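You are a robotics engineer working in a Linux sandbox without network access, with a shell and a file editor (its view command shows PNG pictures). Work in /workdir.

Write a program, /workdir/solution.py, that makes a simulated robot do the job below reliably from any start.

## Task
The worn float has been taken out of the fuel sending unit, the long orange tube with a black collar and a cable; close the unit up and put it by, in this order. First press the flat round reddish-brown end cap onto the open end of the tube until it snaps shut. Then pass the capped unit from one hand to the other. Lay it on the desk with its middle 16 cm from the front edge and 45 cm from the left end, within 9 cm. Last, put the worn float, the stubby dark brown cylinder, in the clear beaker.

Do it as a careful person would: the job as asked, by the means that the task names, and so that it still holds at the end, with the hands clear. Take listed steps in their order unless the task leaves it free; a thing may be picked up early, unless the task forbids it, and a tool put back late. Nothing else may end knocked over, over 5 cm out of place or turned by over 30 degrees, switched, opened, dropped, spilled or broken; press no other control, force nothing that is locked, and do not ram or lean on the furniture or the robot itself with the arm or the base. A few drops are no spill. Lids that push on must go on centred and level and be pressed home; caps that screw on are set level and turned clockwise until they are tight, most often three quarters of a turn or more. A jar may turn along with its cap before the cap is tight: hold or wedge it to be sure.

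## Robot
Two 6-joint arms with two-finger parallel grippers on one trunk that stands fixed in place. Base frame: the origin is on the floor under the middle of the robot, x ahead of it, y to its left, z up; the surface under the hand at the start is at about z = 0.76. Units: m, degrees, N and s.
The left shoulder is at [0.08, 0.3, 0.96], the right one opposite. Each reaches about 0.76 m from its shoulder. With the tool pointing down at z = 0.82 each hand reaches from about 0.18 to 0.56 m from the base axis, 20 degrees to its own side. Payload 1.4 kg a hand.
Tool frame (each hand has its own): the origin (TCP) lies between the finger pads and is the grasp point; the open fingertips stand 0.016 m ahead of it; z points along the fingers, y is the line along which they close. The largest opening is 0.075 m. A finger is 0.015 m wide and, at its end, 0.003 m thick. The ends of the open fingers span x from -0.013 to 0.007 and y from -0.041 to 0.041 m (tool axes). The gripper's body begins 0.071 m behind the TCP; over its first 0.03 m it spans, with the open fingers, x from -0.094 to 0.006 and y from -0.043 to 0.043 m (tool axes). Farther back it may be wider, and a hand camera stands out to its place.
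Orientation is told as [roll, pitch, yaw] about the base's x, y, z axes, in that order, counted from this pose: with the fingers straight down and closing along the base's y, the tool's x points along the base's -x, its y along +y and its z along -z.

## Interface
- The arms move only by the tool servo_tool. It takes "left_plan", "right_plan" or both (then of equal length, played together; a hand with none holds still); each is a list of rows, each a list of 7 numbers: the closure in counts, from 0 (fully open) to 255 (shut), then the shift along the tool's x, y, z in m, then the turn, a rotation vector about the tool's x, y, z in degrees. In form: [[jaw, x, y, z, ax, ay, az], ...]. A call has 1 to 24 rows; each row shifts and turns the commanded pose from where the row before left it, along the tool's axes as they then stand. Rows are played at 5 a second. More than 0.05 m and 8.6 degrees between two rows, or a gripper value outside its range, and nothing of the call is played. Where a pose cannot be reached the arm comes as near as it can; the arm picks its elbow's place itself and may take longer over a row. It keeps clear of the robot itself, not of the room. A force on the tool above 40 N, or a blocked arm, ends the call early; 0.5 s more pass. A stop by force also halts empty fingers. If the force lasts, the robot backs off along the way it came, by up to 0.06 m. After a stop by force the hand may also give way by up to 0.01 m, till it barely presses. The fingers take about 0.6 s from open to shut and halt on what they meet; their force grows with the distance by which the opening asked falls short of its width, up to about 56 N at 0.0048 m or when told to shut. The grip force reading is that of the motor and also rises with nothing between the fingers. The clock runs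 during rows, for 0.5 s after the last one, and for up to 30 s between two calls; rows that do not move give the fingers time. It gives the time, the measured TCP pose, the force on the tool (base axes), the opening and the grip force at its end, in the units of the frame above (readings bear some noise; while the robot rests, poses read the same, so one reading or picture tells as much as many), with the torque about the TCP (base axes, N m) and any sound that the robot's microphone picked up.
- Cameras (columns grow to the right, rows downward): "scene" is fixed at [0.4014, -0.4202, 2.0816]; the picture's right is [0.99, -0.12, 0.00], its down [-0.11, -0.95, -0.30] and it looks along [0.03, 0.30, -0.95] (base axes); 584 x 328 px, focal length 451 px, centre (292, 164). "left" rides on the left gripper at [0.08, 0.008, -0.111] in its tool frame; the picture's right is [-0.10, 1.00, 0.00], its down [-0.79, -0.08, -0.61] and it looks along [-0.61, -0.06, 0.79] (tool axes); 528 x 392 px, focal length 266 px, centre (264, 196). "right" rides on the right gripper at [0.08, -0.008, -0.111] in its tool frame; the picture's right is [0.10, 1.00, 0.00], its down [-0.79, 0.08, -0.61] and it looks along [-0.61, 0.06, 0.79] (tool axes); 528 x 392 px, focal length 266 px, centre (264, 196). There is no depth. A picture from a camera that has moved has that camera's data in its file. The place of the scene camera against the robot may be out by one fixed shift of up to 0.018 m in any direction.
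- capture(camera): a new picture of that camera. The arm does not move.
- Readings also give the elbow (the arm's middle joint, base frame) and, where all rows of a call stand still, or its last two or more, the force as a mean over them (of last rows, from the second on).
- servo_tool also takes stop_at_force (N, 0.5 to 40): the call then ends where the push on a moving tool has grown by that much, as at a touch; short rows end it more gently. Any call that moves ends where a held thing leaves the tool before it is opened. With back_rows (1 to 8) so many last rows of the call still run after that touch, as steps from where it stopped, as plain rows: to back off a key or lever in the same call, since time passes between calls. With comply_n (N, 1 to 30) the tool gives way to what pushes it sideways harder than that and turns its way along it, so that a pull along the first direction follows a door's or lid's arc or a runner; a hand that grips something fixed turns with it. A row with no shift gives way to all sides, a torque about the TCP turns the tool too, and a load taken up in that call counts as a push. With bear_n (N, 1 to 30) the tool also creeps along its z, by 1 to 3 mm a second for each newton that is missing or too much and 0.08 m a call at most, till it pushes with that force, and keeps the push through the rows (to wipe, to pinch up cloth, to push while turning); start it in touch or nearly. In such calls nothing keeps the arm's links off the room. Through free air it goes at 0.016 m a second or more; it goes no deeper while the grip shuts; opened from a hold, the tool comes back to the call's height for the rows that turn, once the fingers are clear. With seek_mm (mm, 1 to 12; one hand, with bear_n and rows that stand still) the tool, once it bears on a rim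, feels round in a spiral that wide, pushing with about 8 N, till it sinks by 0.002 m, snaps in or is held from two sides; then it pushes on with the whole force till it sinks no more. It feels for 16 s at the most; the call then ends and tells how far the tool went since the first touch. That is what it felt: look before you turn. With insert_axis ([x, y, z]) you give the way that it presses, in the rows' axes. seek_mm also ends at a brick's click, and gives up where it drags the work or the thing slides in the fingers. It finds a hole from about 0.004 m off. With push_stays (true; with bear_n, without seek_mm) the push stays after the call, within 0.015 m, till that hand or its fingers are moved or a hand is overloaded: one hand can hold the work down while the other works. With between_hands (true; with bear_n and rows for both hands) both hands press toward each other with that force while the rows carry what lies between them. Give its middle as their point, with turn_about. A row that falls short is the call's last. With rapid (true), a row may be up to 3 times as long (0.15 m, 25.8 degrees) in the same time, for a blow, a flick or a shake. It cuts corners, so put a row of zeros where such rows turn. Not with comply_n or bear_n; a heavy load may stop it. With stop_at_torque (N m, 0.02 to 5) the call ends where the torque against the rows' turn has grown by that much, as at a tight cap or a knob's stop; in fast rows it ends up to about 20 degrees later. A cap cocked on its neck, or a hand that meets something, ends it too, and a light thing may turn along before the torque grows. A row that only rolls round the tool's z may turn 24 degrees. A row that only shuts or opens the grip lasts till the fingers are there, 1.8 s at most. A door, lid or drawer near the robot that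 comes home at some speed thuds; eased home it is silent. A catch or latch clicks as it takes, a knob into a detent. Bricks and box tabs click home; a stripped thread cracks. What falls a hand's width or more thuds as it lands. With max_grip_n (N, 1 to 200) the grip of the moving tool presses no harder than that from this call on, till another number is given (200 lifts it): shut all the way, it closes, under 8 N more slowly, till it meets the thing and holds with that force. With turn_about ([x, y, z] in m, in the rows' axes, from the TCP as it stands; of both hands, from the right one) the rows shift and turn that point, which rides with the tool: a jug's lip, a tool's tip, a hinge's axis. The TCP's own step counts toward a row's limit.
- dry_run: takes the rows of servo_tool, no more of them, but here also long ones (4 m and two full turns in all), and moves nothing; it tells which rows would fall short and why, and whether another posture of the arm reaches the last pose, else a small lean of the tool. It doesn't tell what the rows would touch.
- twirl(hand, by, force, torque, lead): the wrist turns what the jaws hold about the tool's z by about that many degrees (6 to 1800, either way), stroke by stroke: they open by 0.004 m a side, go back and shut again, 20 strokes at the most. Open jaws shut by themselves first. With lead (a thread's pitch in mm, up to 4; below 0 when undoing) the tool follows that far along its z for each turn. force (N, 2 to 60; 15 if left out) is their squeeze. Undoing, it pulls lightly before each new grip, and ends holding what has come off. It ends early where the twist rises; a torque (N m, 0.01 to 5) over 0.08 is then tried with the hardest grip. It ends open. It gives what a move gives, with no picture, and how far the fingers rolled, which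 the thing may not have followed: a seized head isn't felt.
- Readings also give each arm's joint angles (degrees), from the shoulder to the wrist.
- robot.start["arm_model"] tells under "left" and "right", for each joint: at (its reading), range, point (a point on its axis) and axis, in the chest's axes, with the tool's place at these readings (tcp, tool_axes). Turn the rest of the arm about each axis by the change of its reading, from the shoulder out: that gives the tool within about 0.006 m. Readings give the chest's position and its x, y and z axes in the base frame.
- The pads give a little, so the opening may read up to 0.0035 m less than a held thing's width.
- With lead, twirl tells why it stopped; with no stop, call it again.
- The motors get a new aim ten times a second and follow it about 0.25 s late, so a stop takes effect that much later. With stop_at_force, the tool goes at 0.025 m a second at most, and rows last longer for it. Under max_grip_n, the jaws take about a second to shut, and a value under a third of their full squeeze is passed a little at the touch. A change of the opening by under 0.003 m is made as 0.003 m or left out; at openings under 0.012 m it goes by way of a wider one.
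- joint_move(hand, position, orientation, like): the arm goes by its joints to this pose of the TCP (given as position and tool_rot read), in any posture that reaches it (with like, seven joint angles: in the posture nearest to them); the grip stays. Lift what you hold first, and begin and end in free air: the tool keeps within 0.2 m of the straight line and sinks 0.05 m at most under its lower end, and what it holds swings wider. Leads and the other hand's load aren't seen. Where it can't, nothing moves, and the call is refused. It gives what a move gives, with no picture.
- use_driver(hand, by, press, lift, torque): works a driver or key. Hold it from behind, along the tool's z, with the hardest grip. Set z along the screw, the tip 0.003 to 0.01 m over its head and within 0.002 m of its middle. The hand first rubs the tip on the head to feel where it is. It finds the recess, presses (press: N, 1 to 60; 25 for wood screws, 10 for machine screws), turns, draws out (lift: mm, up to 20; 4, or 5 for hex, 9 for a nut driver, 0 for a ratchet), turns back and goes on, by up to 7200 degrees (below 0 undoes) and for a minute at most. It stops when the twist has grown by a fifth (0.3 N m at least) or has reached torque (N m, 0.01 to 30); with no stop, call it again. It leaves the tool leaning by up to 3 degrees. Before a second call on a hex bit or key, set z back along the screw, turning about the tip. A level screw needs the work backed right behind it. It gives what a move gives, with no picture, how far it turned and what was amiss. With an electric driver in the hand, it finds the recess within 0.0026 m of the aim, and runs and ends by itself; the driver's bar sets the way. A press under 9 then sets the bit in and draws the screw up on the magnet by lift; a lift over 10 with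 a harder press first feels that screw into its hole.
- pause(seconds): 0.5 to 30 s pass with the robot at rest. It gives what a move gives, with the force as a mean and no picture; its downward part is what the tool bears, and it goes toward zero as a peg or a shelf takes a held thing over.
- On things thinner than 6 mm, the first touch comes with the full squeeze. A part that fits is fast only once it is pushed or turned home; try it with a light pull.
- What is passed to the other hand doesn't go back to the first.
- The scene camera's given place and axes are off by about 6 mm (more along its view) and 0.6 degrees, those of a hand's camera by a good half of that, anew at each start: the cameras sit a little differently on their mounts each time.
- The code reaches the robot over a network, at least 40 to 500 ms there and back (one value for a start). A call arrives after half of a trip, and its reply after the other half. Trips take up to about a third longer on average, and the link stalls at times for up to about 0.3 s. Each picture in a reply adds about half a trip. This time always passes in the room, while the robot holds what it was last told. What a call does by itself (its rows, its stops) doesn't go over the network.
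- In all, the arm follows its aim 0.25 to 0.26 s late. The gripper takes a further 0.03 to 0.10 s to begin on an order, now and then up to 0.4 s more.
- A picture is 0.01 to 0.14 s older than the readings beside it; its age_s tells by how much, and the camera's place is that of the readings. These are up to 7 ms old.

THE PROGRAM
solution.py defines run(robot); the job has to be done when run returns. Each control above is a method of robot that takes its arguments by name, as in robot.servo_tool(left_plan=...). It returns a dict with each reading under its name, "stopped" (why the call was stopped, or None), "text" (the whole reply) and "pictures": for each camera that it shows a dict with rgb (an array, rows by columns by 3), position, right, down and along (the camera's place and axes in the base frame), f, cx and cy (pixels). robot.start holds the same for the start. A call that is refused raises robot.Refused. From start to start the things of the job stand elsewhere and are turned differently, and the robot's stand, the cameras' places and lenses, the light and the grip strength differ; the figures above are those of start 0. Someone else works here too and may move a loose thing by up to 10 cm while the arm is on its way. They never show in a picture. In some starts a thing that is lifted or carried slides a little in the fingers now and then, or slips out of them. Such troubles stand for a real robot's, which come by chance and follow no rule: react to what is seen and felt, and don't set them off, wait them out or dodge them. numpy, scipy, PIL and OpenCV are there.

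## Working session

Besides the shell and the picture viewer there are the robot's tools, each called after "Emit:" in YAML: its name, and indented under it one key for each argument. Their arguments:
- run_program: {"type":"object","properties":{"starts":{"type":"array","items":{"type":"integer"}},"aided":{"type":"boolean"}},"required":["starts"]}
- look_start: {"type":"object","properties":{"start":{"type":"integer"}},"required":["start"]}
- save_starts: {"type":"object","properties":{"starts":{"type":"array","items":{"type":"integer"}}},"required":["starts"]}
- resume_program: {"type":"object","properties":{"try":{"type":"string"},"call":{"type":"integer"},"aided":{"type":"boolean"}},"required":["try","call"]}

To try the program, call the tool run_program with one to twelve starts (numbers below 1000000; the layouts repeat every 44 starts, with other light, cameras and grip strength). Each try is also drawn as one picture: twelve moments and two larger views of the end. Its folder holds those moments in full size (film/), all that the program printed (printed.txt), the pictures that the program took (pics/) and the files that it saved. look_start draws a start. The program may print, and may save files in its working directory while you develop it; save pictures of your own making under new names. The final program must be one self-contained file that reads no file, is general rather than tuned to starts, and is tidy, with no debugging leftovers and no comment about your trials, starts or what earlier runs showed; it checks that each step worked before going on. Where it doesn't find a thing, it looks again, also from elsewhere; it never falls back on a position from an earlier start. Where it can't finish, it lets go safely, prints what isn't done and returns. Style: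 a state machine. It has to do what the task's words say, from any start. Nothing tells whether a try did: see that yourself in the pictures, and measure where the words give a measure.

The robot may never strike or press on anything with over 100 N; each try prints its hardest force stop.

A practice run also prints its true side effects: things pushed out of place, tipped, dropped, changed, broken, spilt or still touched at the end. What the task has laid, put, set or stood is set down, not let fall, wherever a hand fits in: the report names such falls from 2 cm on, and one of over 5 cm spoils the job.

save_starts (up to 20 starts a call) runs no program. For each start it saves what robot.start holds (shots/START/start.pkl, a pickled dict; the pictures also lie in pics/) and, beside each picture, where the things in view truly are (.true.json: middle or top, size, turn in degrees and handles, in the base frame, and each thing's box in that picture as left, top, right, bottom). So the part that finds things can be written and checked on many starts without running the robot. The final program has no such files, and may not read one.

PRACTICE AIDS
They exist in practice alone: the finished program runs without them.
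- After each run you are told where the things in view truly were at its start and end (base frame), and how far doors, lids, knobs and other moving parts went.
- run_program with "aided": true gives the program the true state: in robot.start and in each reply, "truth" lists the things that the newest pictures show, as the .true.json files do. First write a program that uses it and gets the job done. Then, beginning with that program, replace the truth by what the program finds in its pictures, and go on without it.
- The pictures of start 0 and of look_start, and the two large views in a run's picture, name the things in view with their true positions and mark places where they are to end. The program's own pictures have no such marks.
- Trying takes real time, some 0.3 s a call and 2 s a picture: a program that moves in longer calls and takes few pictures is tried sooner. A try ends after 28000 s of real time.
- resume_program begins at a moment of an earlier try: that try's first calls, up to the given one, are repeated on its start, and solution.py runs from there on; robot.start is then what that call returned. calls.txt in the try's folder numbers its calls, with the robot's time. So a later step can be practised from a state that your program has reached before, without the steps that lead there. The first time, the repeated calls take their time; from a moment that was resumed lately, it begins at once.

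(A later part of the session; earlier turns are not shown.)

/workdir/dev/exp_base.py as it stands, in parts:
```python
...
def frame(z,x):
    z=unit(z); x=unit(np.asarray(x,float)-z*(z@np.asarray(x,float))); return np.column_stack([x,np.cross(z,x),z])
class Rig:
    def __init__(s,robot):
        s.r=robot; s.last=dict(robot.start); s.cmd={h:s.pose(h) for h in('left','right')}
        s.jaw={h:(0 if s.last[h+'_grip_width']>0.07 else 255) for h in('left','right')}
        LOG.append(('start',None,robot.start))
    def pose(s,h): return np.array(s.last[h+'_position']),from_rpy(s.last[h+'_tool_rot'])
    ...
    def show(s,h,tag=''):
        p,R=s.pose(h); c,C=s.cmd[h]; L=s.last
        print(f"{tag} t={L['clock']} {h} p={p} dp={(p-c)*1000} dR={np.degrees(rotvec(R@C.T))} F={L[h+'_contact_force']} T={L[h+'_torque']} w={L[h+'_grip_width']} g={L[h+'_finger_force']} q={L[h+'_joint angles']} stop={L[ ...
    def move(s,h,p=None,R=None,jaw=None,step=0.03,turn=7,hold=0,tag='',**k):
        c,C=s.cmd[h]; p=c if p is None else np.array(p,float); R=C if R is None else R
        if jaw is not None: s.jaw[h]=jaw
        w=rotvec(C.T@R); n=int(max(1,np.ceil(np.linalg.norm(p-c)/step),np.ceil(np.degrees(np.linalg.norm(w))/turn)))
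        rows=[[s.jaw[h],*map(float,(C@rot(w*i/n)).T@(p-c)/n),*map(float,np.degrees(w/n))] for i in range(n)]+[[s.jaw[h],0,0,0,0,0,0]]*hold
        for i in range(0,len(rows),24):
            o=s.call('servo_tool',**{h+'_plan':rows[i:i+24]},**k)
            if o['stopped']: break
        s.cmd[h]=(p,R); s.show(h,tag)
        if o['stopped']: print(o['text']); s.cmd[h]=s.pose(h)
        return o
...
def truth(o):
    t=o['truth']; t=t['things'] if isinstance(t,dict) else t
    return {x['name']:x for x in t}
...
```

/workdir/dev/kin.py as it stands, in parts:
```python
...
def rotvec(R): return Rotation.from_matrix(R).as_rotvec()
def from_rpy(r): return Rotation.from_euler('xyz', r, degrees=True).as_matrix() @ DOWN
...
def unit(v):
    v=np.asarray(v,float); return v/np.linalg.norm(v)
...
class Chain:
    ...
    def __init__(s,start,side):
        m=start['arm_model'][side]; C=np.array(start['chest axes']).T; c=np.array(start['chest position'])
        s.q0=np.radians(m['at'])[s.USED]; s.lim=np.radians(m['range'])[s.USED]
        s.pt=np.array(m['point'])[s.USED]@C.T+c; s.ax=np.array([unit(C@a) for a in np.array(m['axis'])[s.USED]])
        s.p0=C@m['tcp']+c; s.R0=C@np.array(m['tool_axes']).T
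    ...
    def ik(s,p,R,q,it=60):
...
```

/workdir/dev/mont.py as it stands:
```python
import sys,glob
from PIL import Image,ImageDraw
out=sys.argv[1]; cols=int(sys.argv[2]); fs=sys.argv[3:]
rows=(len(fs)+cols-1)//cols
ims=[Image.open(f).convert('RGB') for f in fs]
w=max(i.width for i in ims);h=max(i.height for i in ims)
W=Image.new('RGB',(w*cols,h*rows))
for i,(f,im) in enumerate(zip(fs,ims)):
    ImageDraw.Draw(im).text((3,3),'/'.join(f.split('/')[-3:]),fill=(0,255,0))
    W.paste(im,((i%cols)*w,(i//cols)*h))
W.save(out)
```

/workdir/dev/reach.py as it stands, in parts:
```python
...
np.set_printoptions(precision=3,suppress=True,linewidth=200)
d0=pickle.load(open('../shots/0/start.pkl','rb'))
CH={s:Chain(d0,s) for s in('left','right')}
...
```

```bash
cd /workdir; cat >> dev/exp_base.py <<'E'
def ray(c,u,v): return unit(c['along']+c['right']*(u-c['cx'])/c['f']+c['down']*(v-c['cy'])/c['f'])
def goto(g,h,p,R=None,n=2,**k):
    p=np.array(p,float); R=g.cmd[h][1] if R is None else R
    g.move(h,p,R,**k)
    for i in range(n):
        q,Q=g.pose(h)
        if np.linalg.norm(q-p)<0.001: break
        g.move(h,g.cmd[h][0]+(p-q),R@Q.T@g.cmd[h][1],tag='  fix'); print('     err',(g.pose(h)[0]-p)*1000)
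def seen(g,h,name,z):
    o=g.cap(h); c=o['pictures'][h]; b=truth(o)[name]['box']; r=ray(c,(b[0]+b[2])/2,(b[1]+b[3])/2)
    p=c['position']+r*(z-c['position'][2])/r[2]; print('seen',name,p,truth(o)[name]); return p
def say(g):
    T=truth(g.cap('scene'))
    for n in('fuel sending unit','sender end cap','sender connector'): print('   TRUE',T.get(n))
    return T
E
cat > dev/e2.py <<'E'
def main(robot):
    g=Rig(robot); T=truth(robot.start)
    cap=np.array(T['sender end cap']['centre'])
    R=from_rpy([0,0,25])
    g.move('right',g.cmd['right'][0]+[0,0,0.03],tag='up')
    goto(g,'right',cap+[0,0,0.12],R,n=0)
    goto(g,'right',cap+[0,0,0.04],R)
    p=seen(g,'right','sender end cap',0.765)
    goto(g,'right',p+[0,0,0.035],R)
    g.move('right',g.cmd['right'][0]+[0,0,-0.05],step=0.003,stop_at_force=5,tag='touch')
    z=g.pose('right')[0][2]-0.016
    p=seen(g,'right','sender end cap',z+0.005)
    goto(g,'right',p+[0,0,0.016],R)
    g.cap('right')
    g.move('right',g.cmd['right'][0]+[0,0,-0.02],step=0.002,stop_at_force=4,tag='touch')
    g.cap('right')
    g.move('right',jaw=255,tag='grip',max_grip_n=20); g.cap('right')
    g.move('right',jaw=255,tag='grip',max_grip_n=200); g.cap('right')
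    g.move('right',g.cmd['right'][0]+[-0.03,0,0.12],tag='lift'); g.cap('right'); say(g)
    a=np.radians(65);e=np.radians(0);u=np.array([-np.cos(a)*np.cos(e),-np.sin(a)*np.cos(e),np.sin(e)])
    g.move('right',[0.36,0.04,1.0],frame(-u,[0,0,-1]),tag='show'); g.cap('right')
    g.move('left',[0.36,0.25,0.97])
    g.move('left',[0.39,0.08,1.02],frame([0.4,-1,-0.6],[0,0,-1]),tag='look'); g.cap('left'); say(g)
    g.move('right',[0.34,-0.08,1.0])
    t=T['fuel sending unit']; a=np.radians(t['yaw']-25); ax=np.array([np.cos(a),np.sin(a),0]); G=np.array(t['centre'])-0.01*ax
    g.move('left',[0.39,0.2,0.97],frame([0,0,-1],ax))
    goto(g,'left',G+[0,0,0.07],frame([0,0,-1],ax)); g.cap('left')
    goto(g,'left',G+[0,0,-0.005]); g.cap('left')
    g.move('left',jaw=255,tag='grip'); g.cap('left'); say(g)
    g.move('left',g.cmd['left'][0]+[0,0,0.08],tag='lift',hold=3); g.cap('left'); say(g)
E
cat dev/kin.py dev/exp_base.py dev/e2.py > solution.py
```

```text
(no output)
```

Emit:
run_program:
  starts: [0]
  aided: true

```text
start 0: the program crashed; ended at 7 s after 6 calls; force stops 0; side effects: none; picture: runs/006_start0/film.png
truly, at the start (base frame, m): fuel sending unit middle [0.51, 0.187, 0.794], turned -166.0 degrees; desk front top [0.438, -0.315, 0.76], turned -97.0 degrees; old sender float middle [0.344, -0.159, 0.775], turned 79.0 degrees; lab beaker middle [0.477, -0.319, 0.807], turned -64.0 degrees; sender connector middle [0.409, 0.159, 0.767], turned 60.0 degrees; connector latch middle [0.391, 0.151, 0.767], turned to -0.0 degrees (shut 0.0, open 14.0); sender end cap middle [0.467, -0.067, 0.765], turned -97.0 degrees; sender cable middle [0.561, 0.098, 0.782]; fuse holder cap middle [0.682, -0.315, 0.821], turned -97.0 degrees;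 tester switch middle [0.686, -0.275, 0.814], turned to -10.0 degrees (shut -10.0, open 10.0); fuel gauge tester middle [0.716, -0.267, 0.795], turned -97.0 degrees; fuse dish middle [0.689, -0.41, 0.77], turned -97.0 degrees; smoked five amp fuse middle [0.686, -0.432, 0.767], turned -97.0 degrees; test probe middle [0.631, -0.074, 0.768], turned 101.0 degrees; test probe middle [0.656, -0.085, 0.768], turned 97.0 degrees; tester battery middle [0.764, -0.227, 0.796], turned -97.0 degrees
truly, at the end (base frame, m): fuel sending unit middle [0.51, 0.187, 0.794], turned -166.0 degrees; desk front top [0.438, -0.315, 0.76], turned -97.0 degrees; old sender float middle [0.344, -0.159, 0.775], turned 79.0 degrees; lab beaker middle [0.477, -0.319, 0.807], turned -64.0 degrees; sender end cap middle [0.467, -0.067, 0.765], turned -97.0 degrees; test probe middle [0.631, -0.074, 0.768], turned 101.0 degrees; sender connector middle [0.409, 0.159, 0.767], turned 60.0 degrees; sender cable middle [0.561, 0.098, 0.782]; connector latch middle [0.391, 0.151, 0.767], turned to -0.0 degrees (shut 0.0, open 14.0); test probe middle [0.656, -0.085, 0.768], turned 97.0 degrees; black lead plug middle [0.732, -0.045, 0.797], turned -77.0 degrees; red lead plug middle [0.746, -0.079, 0.797], turned -77.0 degrees; tester switch middle [0.686, -0.275, 0.814], turned to -10.0 degrees (shut -10.0, open 10.0); fuel gauge tester middle [0.716, -0.267, 0.795], turned -97.0 degrees; multimeter dial middle [0.785, -0.048, 0.801], turned to 0.0 degrees (shut 0.0, open 135.0); test lead middle [0.789, -0.035, 0.764]
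truly, parts that move: connector latch turns from 0 (shut) to 14 (open) degrees: -0 at the start, -0 to -0 on the way, -0 at the end; tester switch turns from -10 (shut) to 10 (open) degrees: -10 at the start, -10 to -10 on the way, -10 at the end; multimeter dial turns from 0 (shut) to 135 (open) degrees: 0 at the start, 0 to 0 on the way, 0 at the end
up t=1.0 right p=[ 0.3944 -0.3027  0.9079] dp=[-1.9  0.3 -6.2] dR=[-0.0014  0.8    -0.    ] F=[-0.8, -0.2, -2.9] T=[-0.02, -0.06, 0.03] w=0.0751 g=0.1 q=[-0.2, 25.9, 0.0, 89.4, 65.8, 90.4, -0.3] stop=None pics=[]
 t=3.5 right p=[ 0.4636 -0.0754  0.8859] dp=[-3.4 -8.4  0.9] dR=[ 0.1244 -0.273  -1.    ] F=[-4.6, -3.2, -0.3] T=[-0.01, -0.06, 0.06] w=0.0751 g=0.1 q=[28.6, 63.8, 0.0, 28.5, 87.3, 90.0, 4.6] stop=None pics=[]
 t=4.8 right p=[ 0.468  -0.0742  0.8131] dp=[ 1.  -7.2  8.1] dR=[ 0.7119 -1.3241 -1.0986] F=[4.4, 2.4, 1.3] T=[-0.02, 0.05, 0.0] w=0.0751 g=0.0 q=[28.5, 62.0, 0.0, 48.4, 68.1, 90.0, 4.7] stop=None pics=[]
  fix t=5.7 right p=[ 0.465  -0.0697  0.8011] dp=[-1.  -9.9  4.2] dR=[ 0.2799 -0.4224 -1.2993] F=[-10.1, -7.0, 0.0] T=[-0.01, -0.1, -0.09] w=0.0751 g=0.0 q=[29.2, 67.0, 0.0, 42.0, 72.1, 90.0, 4.4] stop=None pics=[]
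     err [-2.  -2.7 -3.9]
  fix t=6.6 right p=[ 0.465  -0.0676  0.7992] dp=[ -3.  -10.5  -1.6] dR=[-0.1815  0.1325 -1.1962] F=[4.4, 2.8, -0.9] T=[0.0, 0.05, 0.01] w=0.0751 g=0.1 q=[29.5, 66.8, 0.0, 42.7, 71.2, 90.1, 4.4] stop=None pics=[]
     err [-2.  -0.6 -5.8]
Traceback (most recent call last):
  File "solution.py", line 71, in run
    try: main(robot)
         ~~~~^^^^^^^
  File "solution.py", line 95, in main
    p=seen(g,'right','sender end cap',0.765)
  File "solution.py", line 82, in seen
    o=g.cap(h); c=o['pictures'][h]; b=truth(o)[name]['box']; r=ray(c,(b[0]+b[2])/2,(b[1]+b[3])/2)
                                      ~~~~~~~~~~~~~~^^^^^^^
KeyError: 'box'
```

```bash
cd /workdir; R=$(ls -d runs/* | tail -1); cd $R; grep -v -E '^(left_|right_|chest|clock|left joints|right joints)' printed.txt | cut -c1-260;  python3 /workdir/dev/mont.py /workdir/v/m.png 4 $(ls pics/*.png | grep -v 000_ | grep -v scene)
```

```text
up t=1.0 right p=[ 0.3944 -0.3027  0.9079] dp=[-1.9  0.3 -6.2] dR=[-0.0014  0.8    -0.    ] F=[-0.8, -0.2, -2.9] T=[-0.02, -0.06, 0.03] w=0.0751 g=0.1 q=[-0.2, 25.9, 0.0, 89.4, 65.8, 90.4, -0.3] stop=None pics=[]
 t=3.5 right p=[ 0.4636 -0.0754  0.8859] dp=[-3.4 -8.4  0.9] dR=[ 0.1244 -0.273  -1.    ] F=[-4.6, -3.2, -0.3] T=[-0.01, -0.06, 0.06] w=0.0751 g=0.1 q=[28.6, 63.8, 0.0, 28.5, 87.3, 90.0, 4.6] stop=None pics=[]
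 t=4.8 right p=[ 0.468  -0.0742  0.8131] dp=[ 1.  -7.2  8.1] dR=[ 0.7119 -1.3241 -1.0986] F=[4.4, 2.4, 1.3] T=[-0.02, 0.05, 0.0] w=0.0751 g=0.0 q=[28.5, 62.0, 0.0, 48.4, 68.1, 90.0, 4.7] stop=None pics=[]
  fix t=5.7 right p=[ 0.465  -0.0697  0.8011] dp=[-1.  -9.9  4.2] dR=[ 0.2799 -0.4224 -1.2993] F=[-10.1, -7.0, 0.0] T=[-0.01, -0.1, -0.09] w=0.0751 g=0.0 q=[29.2, 67.0, 0.0, 42.0, 72.1, 90.0, 4.4] stop=None pics=[]
     err [-2.  -2.7 -3.9]
  fix t=6.6 right p=[ 0.465  -0.0676  0.7992] dp=[ -3.  -10.5  -1.6] dR=[-0.1815  0.1325 -1.1962] F=[4.4, 2.8, -0.9] T=[0.0, 0.05, 0.01] w=0.0751 g=0.1 q=[29.5, 66.8, 0.0, 42.7, 71.2, 90.1, 4.4] stop=None pics=[]
     err [-2.  -0.6 -5.8]
Traceback (most recent call last):
  File "solution.py", line 71, in run
    try: main(robot)
         ~~~~^^^^^^^
  File "solution.py", line 95, in main
    p=seen(g,'right','sender end cap',0.765)
  File "solution.py", line 82, in seen
    o=g.cap(h); c=o['pictures'][h]; b=truth(o)[name]['box']; r=ray(c,(b[0]+b[2])/2,(b[1]+b[3])/2)
                                      ~~~~~~~~~~~~~~^^^^^^^
KeyError: 'box'
```

View /workdir/v/m.png

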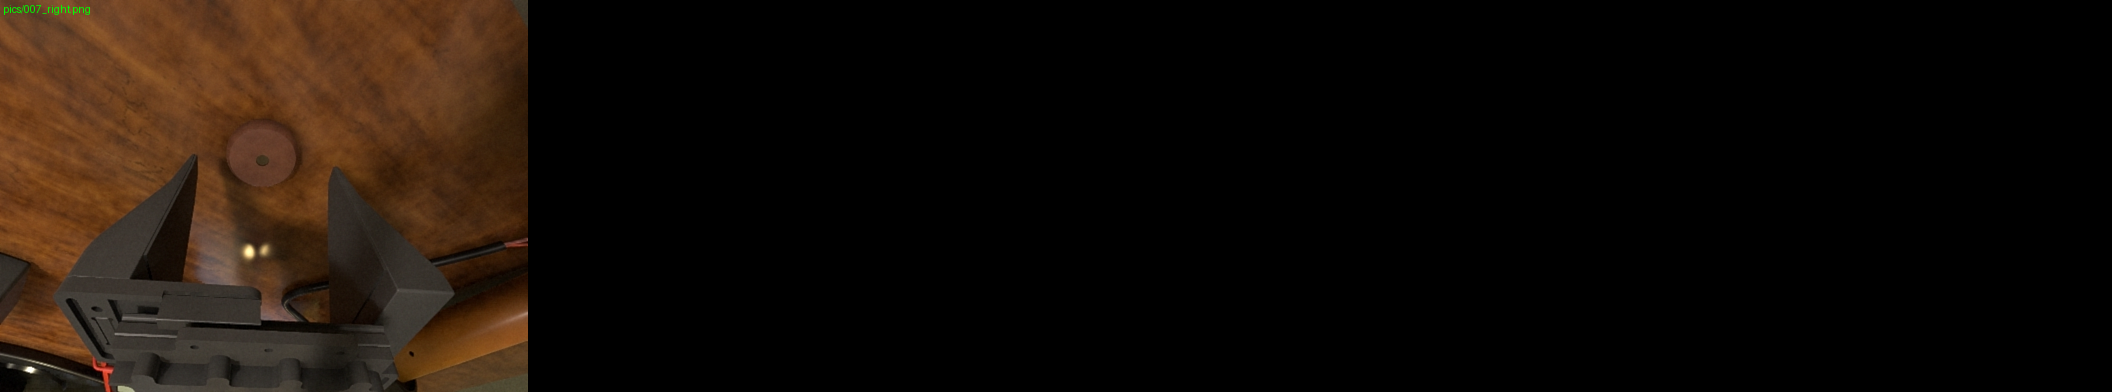

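```bash
cd /workdir; cat > dev/feat.py <<'E'
import sys,cv2,numpy as np
rows=[]
for f in sys.argv[1:]:
    im=cv2.imread(f); im=cv2.resize(im,(528,392)) if im.shape[0]==392 else cv2.copyMakeBorder(im[:,28:556],0,64,0,0,0)
    g=cv2.GaussianBlur(im.astype(np.float32),(0,0),1.0)+4; B,G,R=g[...,0],g[...,1],g[...,2]
    def cm(a,lo,hi): return cv2.applyColorMap(np.clip((a-lo)/(hi-lo)*255,0,255).astype(np.uint8),cv2.COLORMAP_TURBO)
    rows.append(np.hstack([im,cm(np.log(R/B),0,2),cm(np.log(R*B/G/G),-0.6,0.5),cm(np.log(R/G),0,1)]))
cv2.imwrite('/workdir/v/m.png',np.vstack(rows))
E
python3 dev/feat.py runs/006_start0/pics/007_right.png runs/005_start0/pics/018_left.png shots/2/pics/000_scene.png shots/13/pics/000_scene.png
```

```text
(no output)
```

View /workdir/v/m.png

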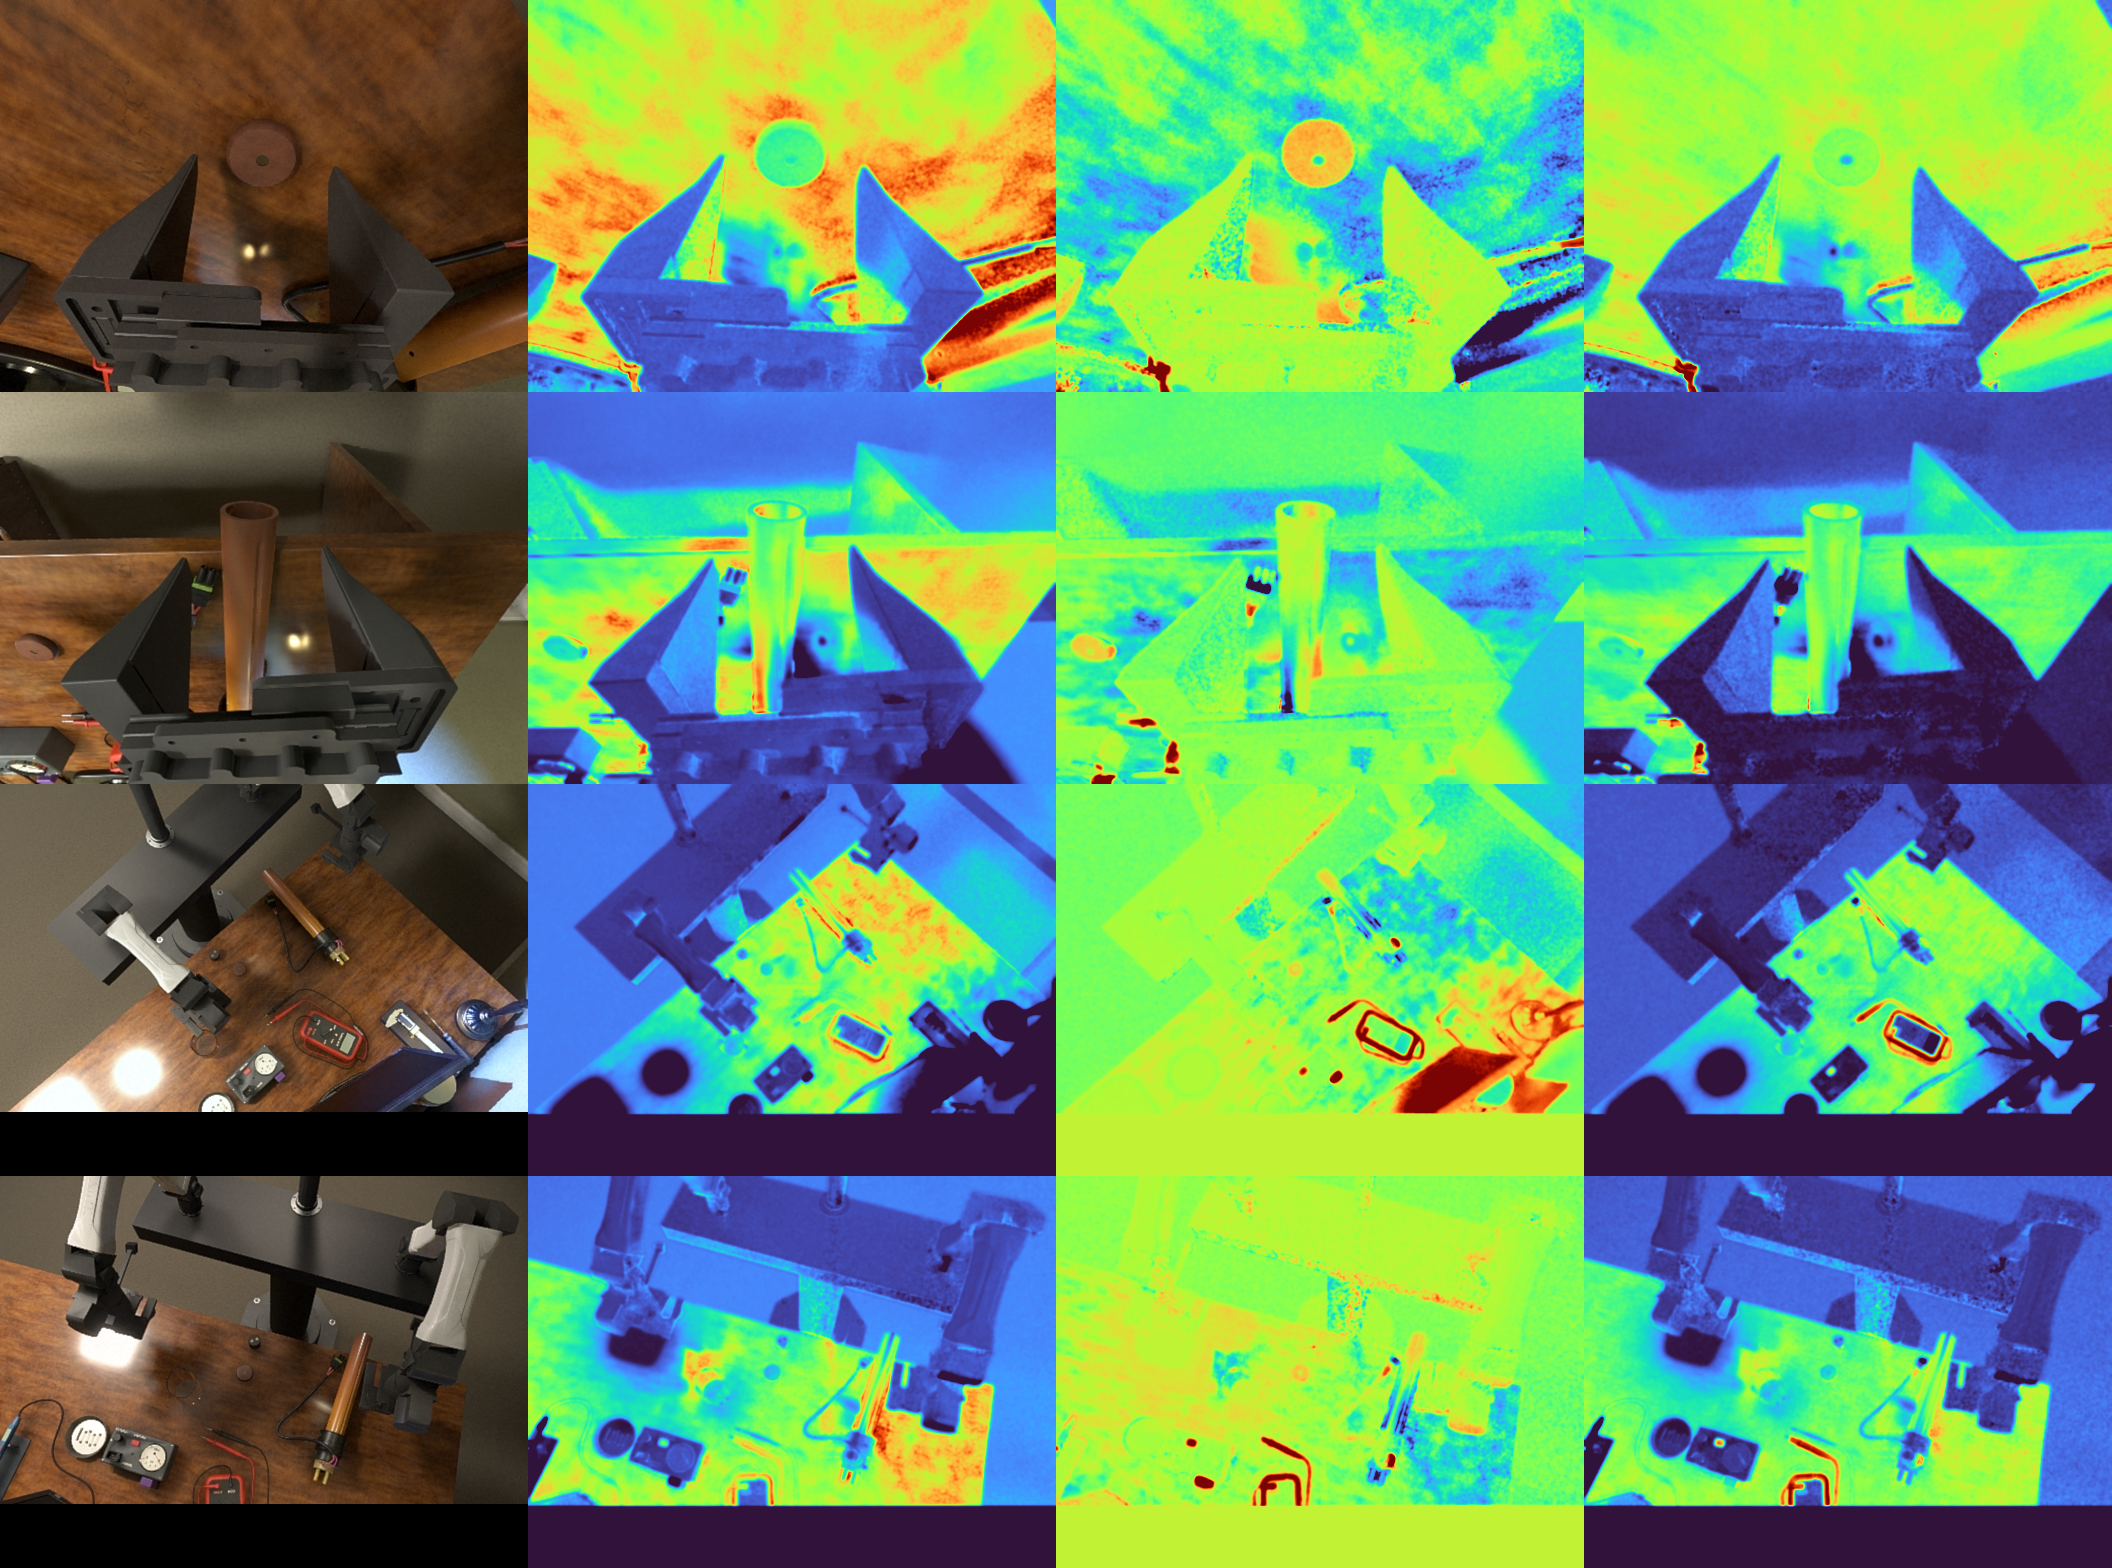

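```bash
cd /workdir; python3 - <<'E'
s=open('dev/exp_base.py').read()
a=s.index('def seen'); b=s.index('def say')
s=s[:a]+'''import cv2
def proj(c,p):
    d=np.array(p)-c['position']; return np.array([c['cx']+c['f']*d@c['right']/(d@c['along']),c['cy']+c['f']*d@c['down']/(d@c['along'])])
def seen(g,h,guess,z):
    o=g.cap(h); c=o['pictures'][h]
    im=cv2.GaussianBlur(c['rgb'].astype(np.float32),(0,0),1.2)+4; R,G,B=im[...,0],im[...,1],im[...,2]
    m=((np.log(R*B/G/G)>0.12)&(np.log(R/G)>0.35)).astype(np.uint8); m=cv2.morphologyEx(m,cv2.MORPH_OPEN,np.ones((5,5)))
    n,l,st,ce=cv2.connectedComponentsWithStats(m); k=min((i for i in range(1,n) if st[i,4]>800),key=lambda i:np.linalg.norm(ce[i]-proj(c,guess)))
    r=ray(c,*ce[k]); p=c['position']+r*(z-c['position'][2])/r[2]; print('seen',p,st[k]); return p
'''+s[b:]
s=s.replace("LOG.append(('start',None,robot.start))","LOG.append(('start',None,robot.start)); s.ch={h:Chain(START,h) for h in('left','right')}")
s=s.replace("L=s.last\n","L=s.last\n        ch=s.ch[h]; q=np.radians(L[h+'_joint angles'])[ch.USED]; dq=np.degrees(ch.ik(c,C,q)[0]-ch.ik(p,R,q)[0]).round(1)\n")
s=s.replace(" pics={list(L.get('pictures',{}))}"," dq={dq} {[l for l in L['text'].splitlines() if not l.startswith(('left_','right_','chest','clock','left joints','right joints'))]}").replace("print(o['text']); ","").replace("dp={(p-c)*1000} dR={np.degrees(rotvec(R@C.T))}","dp={((p-c)*1000).round(1)} dR={np.degrees(rotvec(R@C.T)).round(1)}").replace(" stop={L['stopped']}","")
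import pickle
d=pickle.load(open('shots/0/start.pkl','rb'))
s+="START="+repr({k:d[k] for k in('arm_model','chest axes','chest position')})+"\n"
open('dev/exp_base.py','w').write(s)
s=open('dev/e2.py').read()
s=s.replace("R=from_rpy([0,0,25])","R=from_rpy([0,-20,25])").replace("'right','sender end cap'","'right',cap").replace("p+[0,0,0.016]","p+[0,0,0.002]-R[:,2]*0.012+R[:,0]*0.002")
open('dev/e2.py','w').write(s)
E
cat dev/kin.py dev/exp_base.py dev/e2.py > solution.py
```

```text
(no output)
```

Emit:
run_program:
  starts: [0]
  aided: true

```text
start 0: the program ran to its end; ended at 51 s after 45 calls; force stops 0; side effects: sender is still touched; sender/cap is still touched; picture: runs/007_start0/film.png
truly, at the start (base frame, m): fuel sending unit middle [0.51, 0.187, 0.794], turned -166.0 degrees; desk front top [0.438, -0.315, 0.76], turned -97.0 degrees; old sender float middle [0.344, -0.159, 0.775], turned 79.0 degrees; lab beaker middle [0.477, -0.319, 0.807], turned -64.0 degrees; sender connector middle [0.409, 0.159, 0.767], turned 60.0 degrees; connector latch middle [0.391, 0.151, 0.767], turned to -0.0 degrees (shut 0.0, open 14.0); sender end cap middle [0.467, -0.067, 0.765], turned -97.0 degrees; sender cable middle [0.561, 0.098, 0.782]; fuse holder cap middle [0.682, -0.315, 0.821], turned -97.0 degrees; tester switch middle [0.686, -0.275, 0.814], turned to -10.0 degrees (shut -10.0, open 10.0); fuel gauge tester middle [0.716, -0.267, 0.795], turned -97.0 degrees; fuse dish middle [0.689, -0.41, 0.77], turned -97.0 degrees; smoked five amp fuse middle [0.686, -0.432, 0.767], turned -97.0 degrees; test probe middle [0.631, -0.074, 0.768], turned 101.0 degrees; test probe middle [0.656, -0.085, 0.768], turned 97.0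 degrees; tester battery middle [0.764, -0.227, 0.796], turned -97.0 degrees
truly, at the end (base frame, m): fuel sending unit middle [0.506, 0.189, 0.845], turned -145.0 degrees; desk front top [0.438, -0.315, 0.76], turned -97.0 degrees; old sender float middle [0.344, -0.159, 0.775], turned 79.0 degrees; lab beaker middle [0.477, -0.319, 0.807], turned -64.0 degrees; sender end cap middle [0.342, -0.06, 1.023], turned -35.0 degrees; sender cable middle [0.559, 0.1, 0.814]; sender connector middle [0.408, 0.161, 0.77], turned 62.0 degrees; test probe middle [0.631, -0.074, 0.768], turned 101.0 degrees; test probe middle [0.656, -0.085, 0.768], turned 97.0 degrees; red lead plug middle [0.746, -0.079, 0.797], turned -77.0 degrees; multimeter dial middle [0.785, -0.048, 0.801], turned to 0.0 degrees (shut 0.0, open 135.0); test lead middle [0.789, -0.035, 0.764]; multimeter middle [0.799, -0.044, 0.78], turned -77.0 degrees; test lead middle [0.809, -0.039, 0.766]; caliper slider middle [0.941, 0.121, 0.794], slid to 0.0 (shut 0.0, open 0.15); tester switch middle [0.686, -0.275, 0.814], turned to -10.0 degrees (shut -10.0, open 10.0)
truly, parts that move: connector latch turns from 0 (shut) to 14 (open) degrees: -0 at the start, -0 to -0 on the way, -0 at the end; tester switch turns from -10 (shut) to 10 (open) degrees: -10 at the start, -10 to -10 on the way, -10 at the end; multimeter dial turns from 0 (shut) to 135 (open) degrees: 0 at the start, 0 to 0 on the way, 0 at the end; caliper slider slides from 0 (shut) to 150 (open) mm: 0 at the start, 0 to 0 on the way, 0 at the end
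9, 89.8, 3.0] dq=[ -0.3  13.7 -19.3   0.    0.6  -0.3] ['left hand out of reach, approached as far as the arm can: row 1 (row 1: joint 4 at its end (1 is at the shoulder); short by 0.006 m and 0.0 degrees)']
     err [-2.1163 -1.6919  5.1   ]
  fix t=43.6 left p=[0.5176 0.1857 0.8588] dp=[-8.6 -2.2  3.2] dR=[-0.8 -0.7  0.2] F=[3.7, -1.1, 0.5] T=[-0.01, 0.05, 0.07] w=0.0751 g=0.1 q=[13.7, 71.1, 0.0, 20.4, 88.7, 89.9, 2.9] dq=[-0.2 -1.3  3.5 -2.7  0.7 -0.4] []
     err [-2.2163  0.6081 -5.2   ]
 t=45.5 left p=[0.5173 0.1846 0.7962] dp=[-2.5 -0.5  7.2] dR=[-0.7 -0.8 -0. ] F=[-12.1, 3.3, 1.0] T=[-0.06, -0.05, -0.03] w=0.0751 g=0.0 q=[13.9, 67.7, 0.0, 41.4, 70.8, 90.1, 2.9] dq=[ 0.   3.5 -5.1  2.5  0.5  0. ] []
  fix t=46.4 left p=[0.5193 0.1852 0.7883] dp=[-3.  -0.4  6.5] dR=[-0.6 -0.7 -0. ] F=[-13.5, 3.7, 1.9] T=[-0.04, -0.08, -0.04] w=0.0751 g=0.0 q=[13.9, 71.3, 0.0, 36.3, 73.4, 90.5, 2.9] dq=[ 0.   4.3 -7.1  3.5  0.5  0. ] []
     err [-0.5163  0.1081 -0.7   ]
grip t=48.3 left p=[0.5195 0.1851 0.7884] dp=[-2.8 -0.5  6.6] dR=[-0.6 -0.8 -0.1] F=[-4.7, 0.9, -0.7] T=[-0.03, 0.02, -0.02] w=0.0432 g=55.7 q=[14.0, 71.3, 0.0, 36.4, 73.3, 90.7, 2.9] dq=[-0.   4.5 -7.2  3.7  0.4  0.1] []
   TRUE {'name': 'fuel sending unit', 'centre': [0.51, 0.188, 0.794], 'size': [0.077, 0.069, 0.383], 'yaw': -164.0, 'tilt': 93, 'foot_top_z': [0.744, 0.844]}
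   TRUE {'name': 'sender end cap', 'centre': [0.341, -0.06, 1.023], 'size': [0.045, 0.045, 0.01], 'yaw': -35.0, 'tilt': 69, 'foot_top_z': [0.993, 1.053]}
   TRUE {'name': 'sender connector', 'centre': [0.408, 0.159, 0.767], 'size': [0.022, 0.015, 0.07], 'yaw': 60.0, 'tilt': 90, 'foot_top_z': [0.76, 0.775]}
lift t=50.2 left p=[0.5141 0.1854 0.8401] dp=[ -8.2  -0.2 -21.7] dR=[-0.2  0.5 -0.1] F=[4.8, -0.6, -2.9] T=[0.02, 0.14, 0.0] w=0.0432 g=55.5 q=[14.1, 73.8, 0.0, 19.7, 88.8, 90.7, 3.0] dq=[-0.1 -4.9  4.6 -3.   0.3 -0. ] ['left hand out of reach, approached as far as the arm can: row 3 (row 3: joint 4 at its end (1 is at the shoulder); short by 0.016 m and 0.0 degrees)']
   TRUE {'name': 'fuel sending unit', 'centre': [0.506, 0.189, 0.845], 'size': [0.077, 0.069, 0.383], 'yaw': -145.0, 'tilt': 92, 'foot_top_z': [0.799, 0.89]}
   TRUE {'name': 'sender end cap', 'centre': [0.342, -0.06, 1.023], 'size': [0.045, 0.045, 0.01], 'yaw': -35.0, 'tilt': 69, 'foot_top_z': [0.993, 1.053]}
   TRUE {'name': 'sender connector', 'centre': [0.408, 0.161, 0.77], 'size': [0.022, 0.015, 0.07], 'yaw': 62.0, 'tilt': 80, 'foot_top_z': [0.756, 0.785]}
```

```bash
cd /workdir; R=$(ls -d runs/* | tail -1); cd $R; cut -c1-420 printed.txt;  python3 /workdir/dev/mont.py /workdir/v/m.png 4 $(ls pics/*.png | grep -v 000_ | grep -v scene | tail -12)
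```

```text
up t=1.0 right p=[ 0.3944 -0.3027  0.9079] dp=[-1.9  0.3 -6.2] dR=[-0.   0.8 -0. ] F=[-0.8, -0.2, -2.9] T=[-0.02, -0.06, 0.03] w=0.0751 g=0.1 q=[-0.2, 25.9, 0.0, 89.4, 65.8, 90.4, -0.3] dq=[-0.  -0.6 -0.7  0.5 -0.  -0. ] []
 t=3.5 right p=[ 0.4632 -0.0676  0.8859] dp=[-3.8 -0.6  0.9] dR=[ 0.3  0.5 -0. ] F=[-6.1, -3.5, 0.1] T=[0.0, 0.08, -0.02] w=0.0751 g=0.0 q=[29.9, 36.6, 0.0, 77.4, 46.2, 91.3, 4.8] dq=[ 0.   0.6 -0.8 -0.1  0.5 -0.2] []
 t=4.8 right p=[ 0.4695 -0.0646  0.8108] dp=[2.5 2.4 5.8] dR=[ 0.8 -0.4 -0.1] F=[0.8, 0.7, 2.3] T=[-0.03, 0.11, -0.04] w=0.0751 g=0.0 q=[29.9, 42.6, 0.0, 85.4, 31.4, 91.3, 4.9] dq=[ 0.1  0.4  0.5 -0.2  0.5 -0.2] []
  fix t=5.7 right p=[ 0.4672 -0.0669  0.806 ] dp=[2.7 2.5 6.8] dR=[ 0.7 -0.4 -0.3] F=[-0.4, 0.8, 2.9] T=[0.06, 0.05, -0.03] w=0.0751 g=0.0 q=[30.0, 42.9, 0.0, 85.8, 31.3, 91.9, 4.9] dq=[ 0.   0.5  0.7 -0.5  0.3 -0.4] []
     err [0.2 0.1 1. ]
  fix t=6.6 right p=[ 0.4668 -0.0666  0.8047] dp=[2.5 2.9 6.5] dR=[ 0.6 -0.5 -0.6] F=[1.1, 0.0, 1.9] T=[0.02, 0.09, 0.0] w=0.0751 g=0.0 q=[30.0, 43.0, 0.0, 86.0, 31.1, 91.9, 4.9] dq=[-0.1  0.5  0.7 -0.4  0.1 -0.7] []
     err [-0.2  0.4 -0.3]
seen [ 0.4623 -0.0745  0.765 ] [ 230   93   61   61 2601]
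 t=7.8 right p=[ 0.4604 -0.0729  0.7957] dp=[-1.9  1.6 -4.3] dR=[-0.4  0.7 -0.3] F=[4.7, 4.0, -0.8] T=[-0.02, 0.06, -0.02] w=0.0751 g=0.0 q=[29.7, 42.8, 0.0, 88.6, 29.5, 91.7, 4.7] dq=[-0.3 -0.9  0.7 -0.6 -0.2 -0.6] []
  fix t=8.7 right p=[ 0.4621 -0.0755  0.7984] dp=[-2.   0.5 -5.9] dR=[-0.6  0.8 -0.2] F=[7.3, 4.2, -2.3] T=[0.01, 0.07, -0.05] w=0.0751 g=0.1 q=[29.3, 42.1, 0.0, 89.2, 28.9, 91.5, 3.9] dq=[-0.2 -1.1  0.6 -0.5 -0.2 -0.3] []
     err [-0.1622 -1.0305 -1.6   ]
  fix t=9.7 right p=[ 0.4622 -0.0759  0.7997] dp=[-2.1 -0.9 -6.2] dR=[-0.5  0.5 -0.1] F=[-3.0, -1.1, -0.8] T=[0.03, -0.06, 0.04] w=0.0751 g=0.1 q=[29.3, 41.5, 0.0, 90.0, 28.3, 91.5, 3.9] dq=[-0.1 -0.7 -0.1  0.2 -0.3 -0.1] []
     err [-0.0622 -1.4305 -0.3   ]
touch t=13.2 right p=[ 0.4646 -0.0747  0.7751] dp=[ 0.3  0.3 19.2] dR=[ 0.  -0.4 -0.1] F=[0.6, 0.6, 0.4] T=[-0.01, 0.01, 0.0] w=0.0751 g=0.1 q=[29.3, 44.0, 0.0, 92.1, 22.6, 91.5, 3.9] dq=[-0.1  2.5  0.3 -2.5 -0.3 -0.1] ["stopped in row 14 (right hand): the force on the tool changed by as much as was asked; the commanded pose now lies on the row's line, as far along as the tool got"]
seen [ 0.4582 -0.0757  0.7641] [ 232  143   75   46 2301]
 t=14.4 right p=[ 0.4556 -0.0785  0.7754] dp=[ 2.8 -0.3 -1.3] dR=[ 0.1 -0.1  0.1] F=[6.4, 3.3, -1.5] T=[0.03, 0.01, -0.05] w=0.0751 g=0.0 q=[29.3, 43.1, 0.0, 93.5, 23.3, 91.3, 4.0] dq=[ 0.2 -0.5  0.6  0.1  0.2  0.3] []
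  fix t=15.3 right p=[ 0.4514 -0.0796  0.7754] dp=[ 1.4 -1.6 -2.6] dR=[0.  0.4 0.2] F=[4.0, -0.6, 0.7] T=[0.14, 0.02, 0.13] w=0.0751 g=0.0 q=[29.5, 42.7, 0.0, 94.2, 23.7, 91.4, 4.2] dq=[ 0.4 -0.6  0.4 -0.1  0.4  0.4] []
     err [-1.408  -1.3628 -1.2923]
  fix t=16.2 right p=[ 0.4511 -0.0788  0.7753] dp=[-0.3 -2.2 -4. ] dR=[-0.1  0.7  0.2] F=[1.6, 0.5, -1.6] T=[0.07, -0.08, 0.01] w=0.0751 g=0.1 q=[29.6, 42.7, 0.0, 94.1, 23.7, 91.5, 4.3] dq=[ 0.3 -0.7  0.3 -0.3  0.4  0.4] []
     err [-1.708  -0.5628 -1.3923]
touch t=18.6 right p=[ 0.4525 -0.077   0.7749] dp=[ 1.1 -0.4 15.6] dR=[0.2 0.2 0.3] F=[2.1, 0.2, 0.1] T=[0.09, 0.03, 0.0] w=0.0751 g=0.1 q=[29.7, 42.7, 0.0, 94.3, 22.9, 91.5, 4.3] dq=[ 0.2  1.8  1.  -2.8  0.5  0.4] ["stopped in row 7 (right hand): the force on the tool changed by as much as was asked; the commanded pose now lies on the row's line, as far along as the tool got"]
grip t=22.0 right p=[ 0.4517 -0.0759  0.7749] dp=[-0.8  1.1  0. ] dR=[-0.   0.  -0.2] F=[-2.7, -1.5, 0.4] T=[0.06, -0.01, -0.02] w=0.042 g=16.6 q=[29.9, 42.7, 0.0, 94.4, 22.8, 91.6, 4.7] dq=[-0.2  0.  -0.   0.  -0.1 -0.4] []
grip t=23.2 right p=[ 0.4515 -0.0758  0.7752] dp=[-1.   1.2  0.3] dR=[-0.   0.  -0.2] F=[-0.2, -0.5, 1.4] T=[0.06, -0.12, 0.0] w=0.0409 g=53.3 q=[29.9, 42.7, 0.0, 94.4, 22.9, 91.6, 4.7] dq=[-0.2  0.1 -0.1 -0.  -0.1 -0.4] []
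lift t=25.3 right p=[ 0.4199 -0.0771  0.8876] dp=[-2.6 -0.1 -7.3] dR=[-0.7  1.   0.1] F=[-1.1, -1.7, -3.9] T=[0.09, -0.08, 0.09] w=0.0406 g=52.9 q=[32.1, 27.7, 0.0, 90.8, 42.6, 92.3, 6.4] dq=[-0.2 -1.  -0.1 -0.2 -0.1 -0. ] []
   TRUE {'name': 'fuel sending unit', 'centre': [0.51, 0.187, 0.794], 'size': [0.077, 0.069, 0.383], 'yaw': -166.0, 'tilt': 93, 'foot_top_z': [0.744, 0.844]}
   TRUE {'name': 'sender end cap', 'centre': [0.435, -0.067, 0.877], 'size': [0.045, 0.045, 0.01], 'yaw': -93.0, 'tilt': 1, 'foot_top_z': [0.871, 0.882]}
   TRUE {'name': 'sender connector', 'centre': [0.409, 0.159, 0.767], 'size': [0.022, 0.015, 0.07], 'yaw': 60.0, 'tilt': 90, 'foot_top_z': [0.76, 0.775]}
show t=28.9 right p=[0.3624 0.04   1.003 ] dp=[2.4 0.  3. ] dR=[-0.1  0.  -0.6] F=[-0.1, 0.1, 2.3] T=[-0.07, 0.16, -0.06] w=0.0409 g=54.5 q=[39.5, 5.1, 0.0, 142.7, -57.6, 65.2, -0.1] dq=[-0.   0.4  0.6 -1.1 -0.6  0.1] []
 t=30.8 left p=[0.3578 0.2519 0.9654] dp=[-2.2  1.9 -4.6] dR=[ 0.   0.6 -0.2] F=[5.1, 0.5, 0.2] T=[-0.01, 0.0, -0.07] w=0.0751 g=0.1 q=[8.2, 16.7, 0.0, 88.8, 75.1, 90.3, 8.0] dq=[ 0.3 -0.  -1.1  0.5  0.1  0.5] []
look t=34.2 left p=[0.3983 0.0935 1.0145] dp=[ 8.3 13.5 -5.5] dR=[ 2.7 -0.3  3.3] F=[-2.3, 3.1, -1.1] T=[-0.03, 0.11, 0.03] w=0.0748 g=0.1 q=[19.4, -5.1, 0.0, 117.1, 18.7, 53.1, -28.9] dq=[ 0.9 -0.1  0.1 -1.1 -3.5  0.6] []
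   TRUE {'name': 'fuel sending unit', 'centre': [0.51, 0.187, 0.794], 'size': [0.077, 0.069, 0.383], 'yaw': -166.0, 'tilt': 93, 'foot_top_z': [0.744, 0.844]}
   TRUE {'name': 'sender end cap', 'centre': [0.368, 0.052, 1.022], 'size': [0.045, 0.045, 0.01], 'yaw': -37.0, 'tilt': 69, 'foot_top_z': [0.991, 1.052]}
   TRUE {'name': 'sender connector', 'centre': [0.409, 0.159, 0.767], 'size': [0.022, 0.015, 0.07], 'yaw': 60.0, 'tilt': 90, 'foot_top_z': [0.76, 0.775]}
 t=36.6 right p=[ 0.3423 -0.078   1.0024] dp=[2.3 2.  2.4] dR=[-0.1 -0.5 -0.4] F=[2.2, 2.3, 0.0] T=[0.05, -0.06, -0.1] w=0.0409 g=54.1 q=[18.9, -12.3, 0.0, 159.0, -56.9, 44.3, -0.4] dq=[-0.6  0.   0.6 -0.4 -1.   0.4] []
 t=39.7 left p=[0.3889 0.1991 0.9715] dp=[-1.1 -0.9  1.5] dR=[-0.5 -0.1 -0.8] F=[-7.7, 1.7, -3.5] T=[-0.04, -0.05, -0.05] w=0.0751 g=0.1 q=[16.3, 25.9, 0.0, 74.6, 79.3, 89.6, 4.5] dq=[-0.1  0.4 -0.2  0.   0.5  0.7] []
 t=41.6 left p=[0.5155 0.184  0.8673] dp=[-4.3 -1.1  3.3] dR=[-0.3 -0.  -0. ] F=[-5.0, 0.2, 0.0] T=[-0.01, -0.02, 0.06] w=0.0751 g=0.1 q=[13.9, 69.8, 0.0, 21.0, 89.0, 89.8, 3.0] dq=[-0.1 -0.6  1.8 -0.3  0.3 -0.1] []
  fix t=42.6 left p=[0.5177 0.1834 0.8691] dp=[-6.4 -2.8  8.4] dR=[-0.8 -0.8 -0. ] F=[2.2, -0.5, 2.5] T=[0.02, 0.03, 0.07] w=0.0751 g=0.0 q=[13.9, 69.8, 0.0, 20.5, 88.9, 89.8, 3.0] dq=[ -0.3  13.7 -19.3   0.    0.6  -0.3] ['left hand out of reach, approached as far as the arm can: row 1 (row 1: joint 4 at its end (1 is at the shoulder); short by 0.006 m and 0.0 degrees)']
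     err [-2.1163 -1.6919  5.1   ]
  fix t=43.6 left p=[0.5176 0.1857 0.8588] dp=[-8.6 -2.2  3.2] dR=[-0.8 -0.7  0.2] F=[3.7, -1.1, 0.5] T=[-0.01, 0.05, 0.07] w=0.0751 g=0.1 q=[13.7, 71.1, 0.0, 20.4, 88.7, 89.9, 2.9] dq=[-0.2 -1.3  3.5 -2.7  0.7 -0.4] []
     err [-2.2163  0.6081 -5.2   ]
 t=45.5 left p=[0.5173 0.1846 0.7962] dp=[-2.5 -0.5  7.2] dR=[-0.7 -0.8 -0. ] F=[-12.1, 3.3, 1.0] T=[-0.06, -0.05, -0.03] w=0.0751 g=0.0 q=[13.9, 67.7, 0.0, 41.4, 70.8, 90.1, 2.9] dq=[ 0.   3.5 -5.1  2.5  0.5  0. ] []
  fix t=46.4 left p=[0.5193 0.1852 0.7883] dp=[-3.  -0.4  6.5] dR=[-0.6 -0.7 -0. ] F=[-13.5, 3.7, 1.9] T=[-0.04, -0.08, -0.04] w=0.0751 g=0.0 q=[13.9, 71.3, 0.0, 36.3, 73.4, 90.5, 2.9] dq=[ 0.   4.3 -7.1  3.5  0.5  0. ] []
     err [-0.5163  0.1081 -0.7   ]
grip t=48.3 left p=[0.5195 0.1851 0.7884] dp=[-2.8 -0.5  6.6] dR=[-0.6 -0.8 -0.1] F=[-4.7, 0.9, -0.7] T=[-0.03, 0.02, -0.02] w=0.0432 g=55.7 q=[14.0, 71.3, 0.0, 36.4, 73.3, 90.7, 2.9] dq=[-0.   4.5 -7.2  3.7  0.4  0.1] []
   TRUE {'name': 'fuel sending unit', 'centre': [0.51, 0.188, 0.794], 'size': [0.077, 0.069, 0.383], 'yaw': -164.0, 'tilt': 93, 'foot_top_z': [0.744, 0.844]}
   TRUE {'name': 'sender end cap', 'centre': [0.341, -0.06, 1.023], 'size': [0.045, 0.045, 0.01], 'yaw': -35.0, 'tilt': 69, 'foot_top_z': [0.993, 1.053]}
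   TRUE {'name': 'sender connector', 'centre': [0.408, 0.159, 0.767], 'size': [0.022, 0.015, 0.07], 'yaw': 60.0, 'tilt': 90, 'foot_top_z': [0.76, 0.775]}
lift t=50.2 left p=[0.5141 0.1854 0.8401] dp=[ -8.2  -0.2 -21.7] dR=[-0.2  0.5 -0.1] F=[4.8, -0.6, -2.9] T=[0.02, 0.14, 0.0] w=0.0432 g=55.5 q=[14.1, 73.8, 0.0, 19.7, 88.8, 90.7, 3.0] dq=[-0.1 -4.9  4.6 -3.   0.3 -0. ] ['left hand out of reach, approached as far as the arm can: row 3 (row 3: joint 4 at its end (1 is at the shoulder); short by 0.016 m and 0.0 degrees)']
   TRUE {'name': 'fuel sending unit', 'centre': [0.506, 0.189, 0.845], 'size': [0.077, 0.069, 0.383], 'yaw': -145.0, 'tilt': 92, 'foot_top_z': [0.799, 0.89]}
   TRUE {'name': 'sender end cap', 'centre': [0.342, -0.06, 1.023], 'size': [0.045, 0.045, 0.01], 'yaw': -35.0, 'tilt': 69, 'foot_top_z': [0.993, 1.053]}
   TRUE {'name': 'sender connector', 'centre': [0.408, 0.161, 0.77], 'size': [0.022, 0.015, 0.07], 'yaw': 62.0, 'tilt': 80, 'foot_top_z': [0.756, 0.785]}
```

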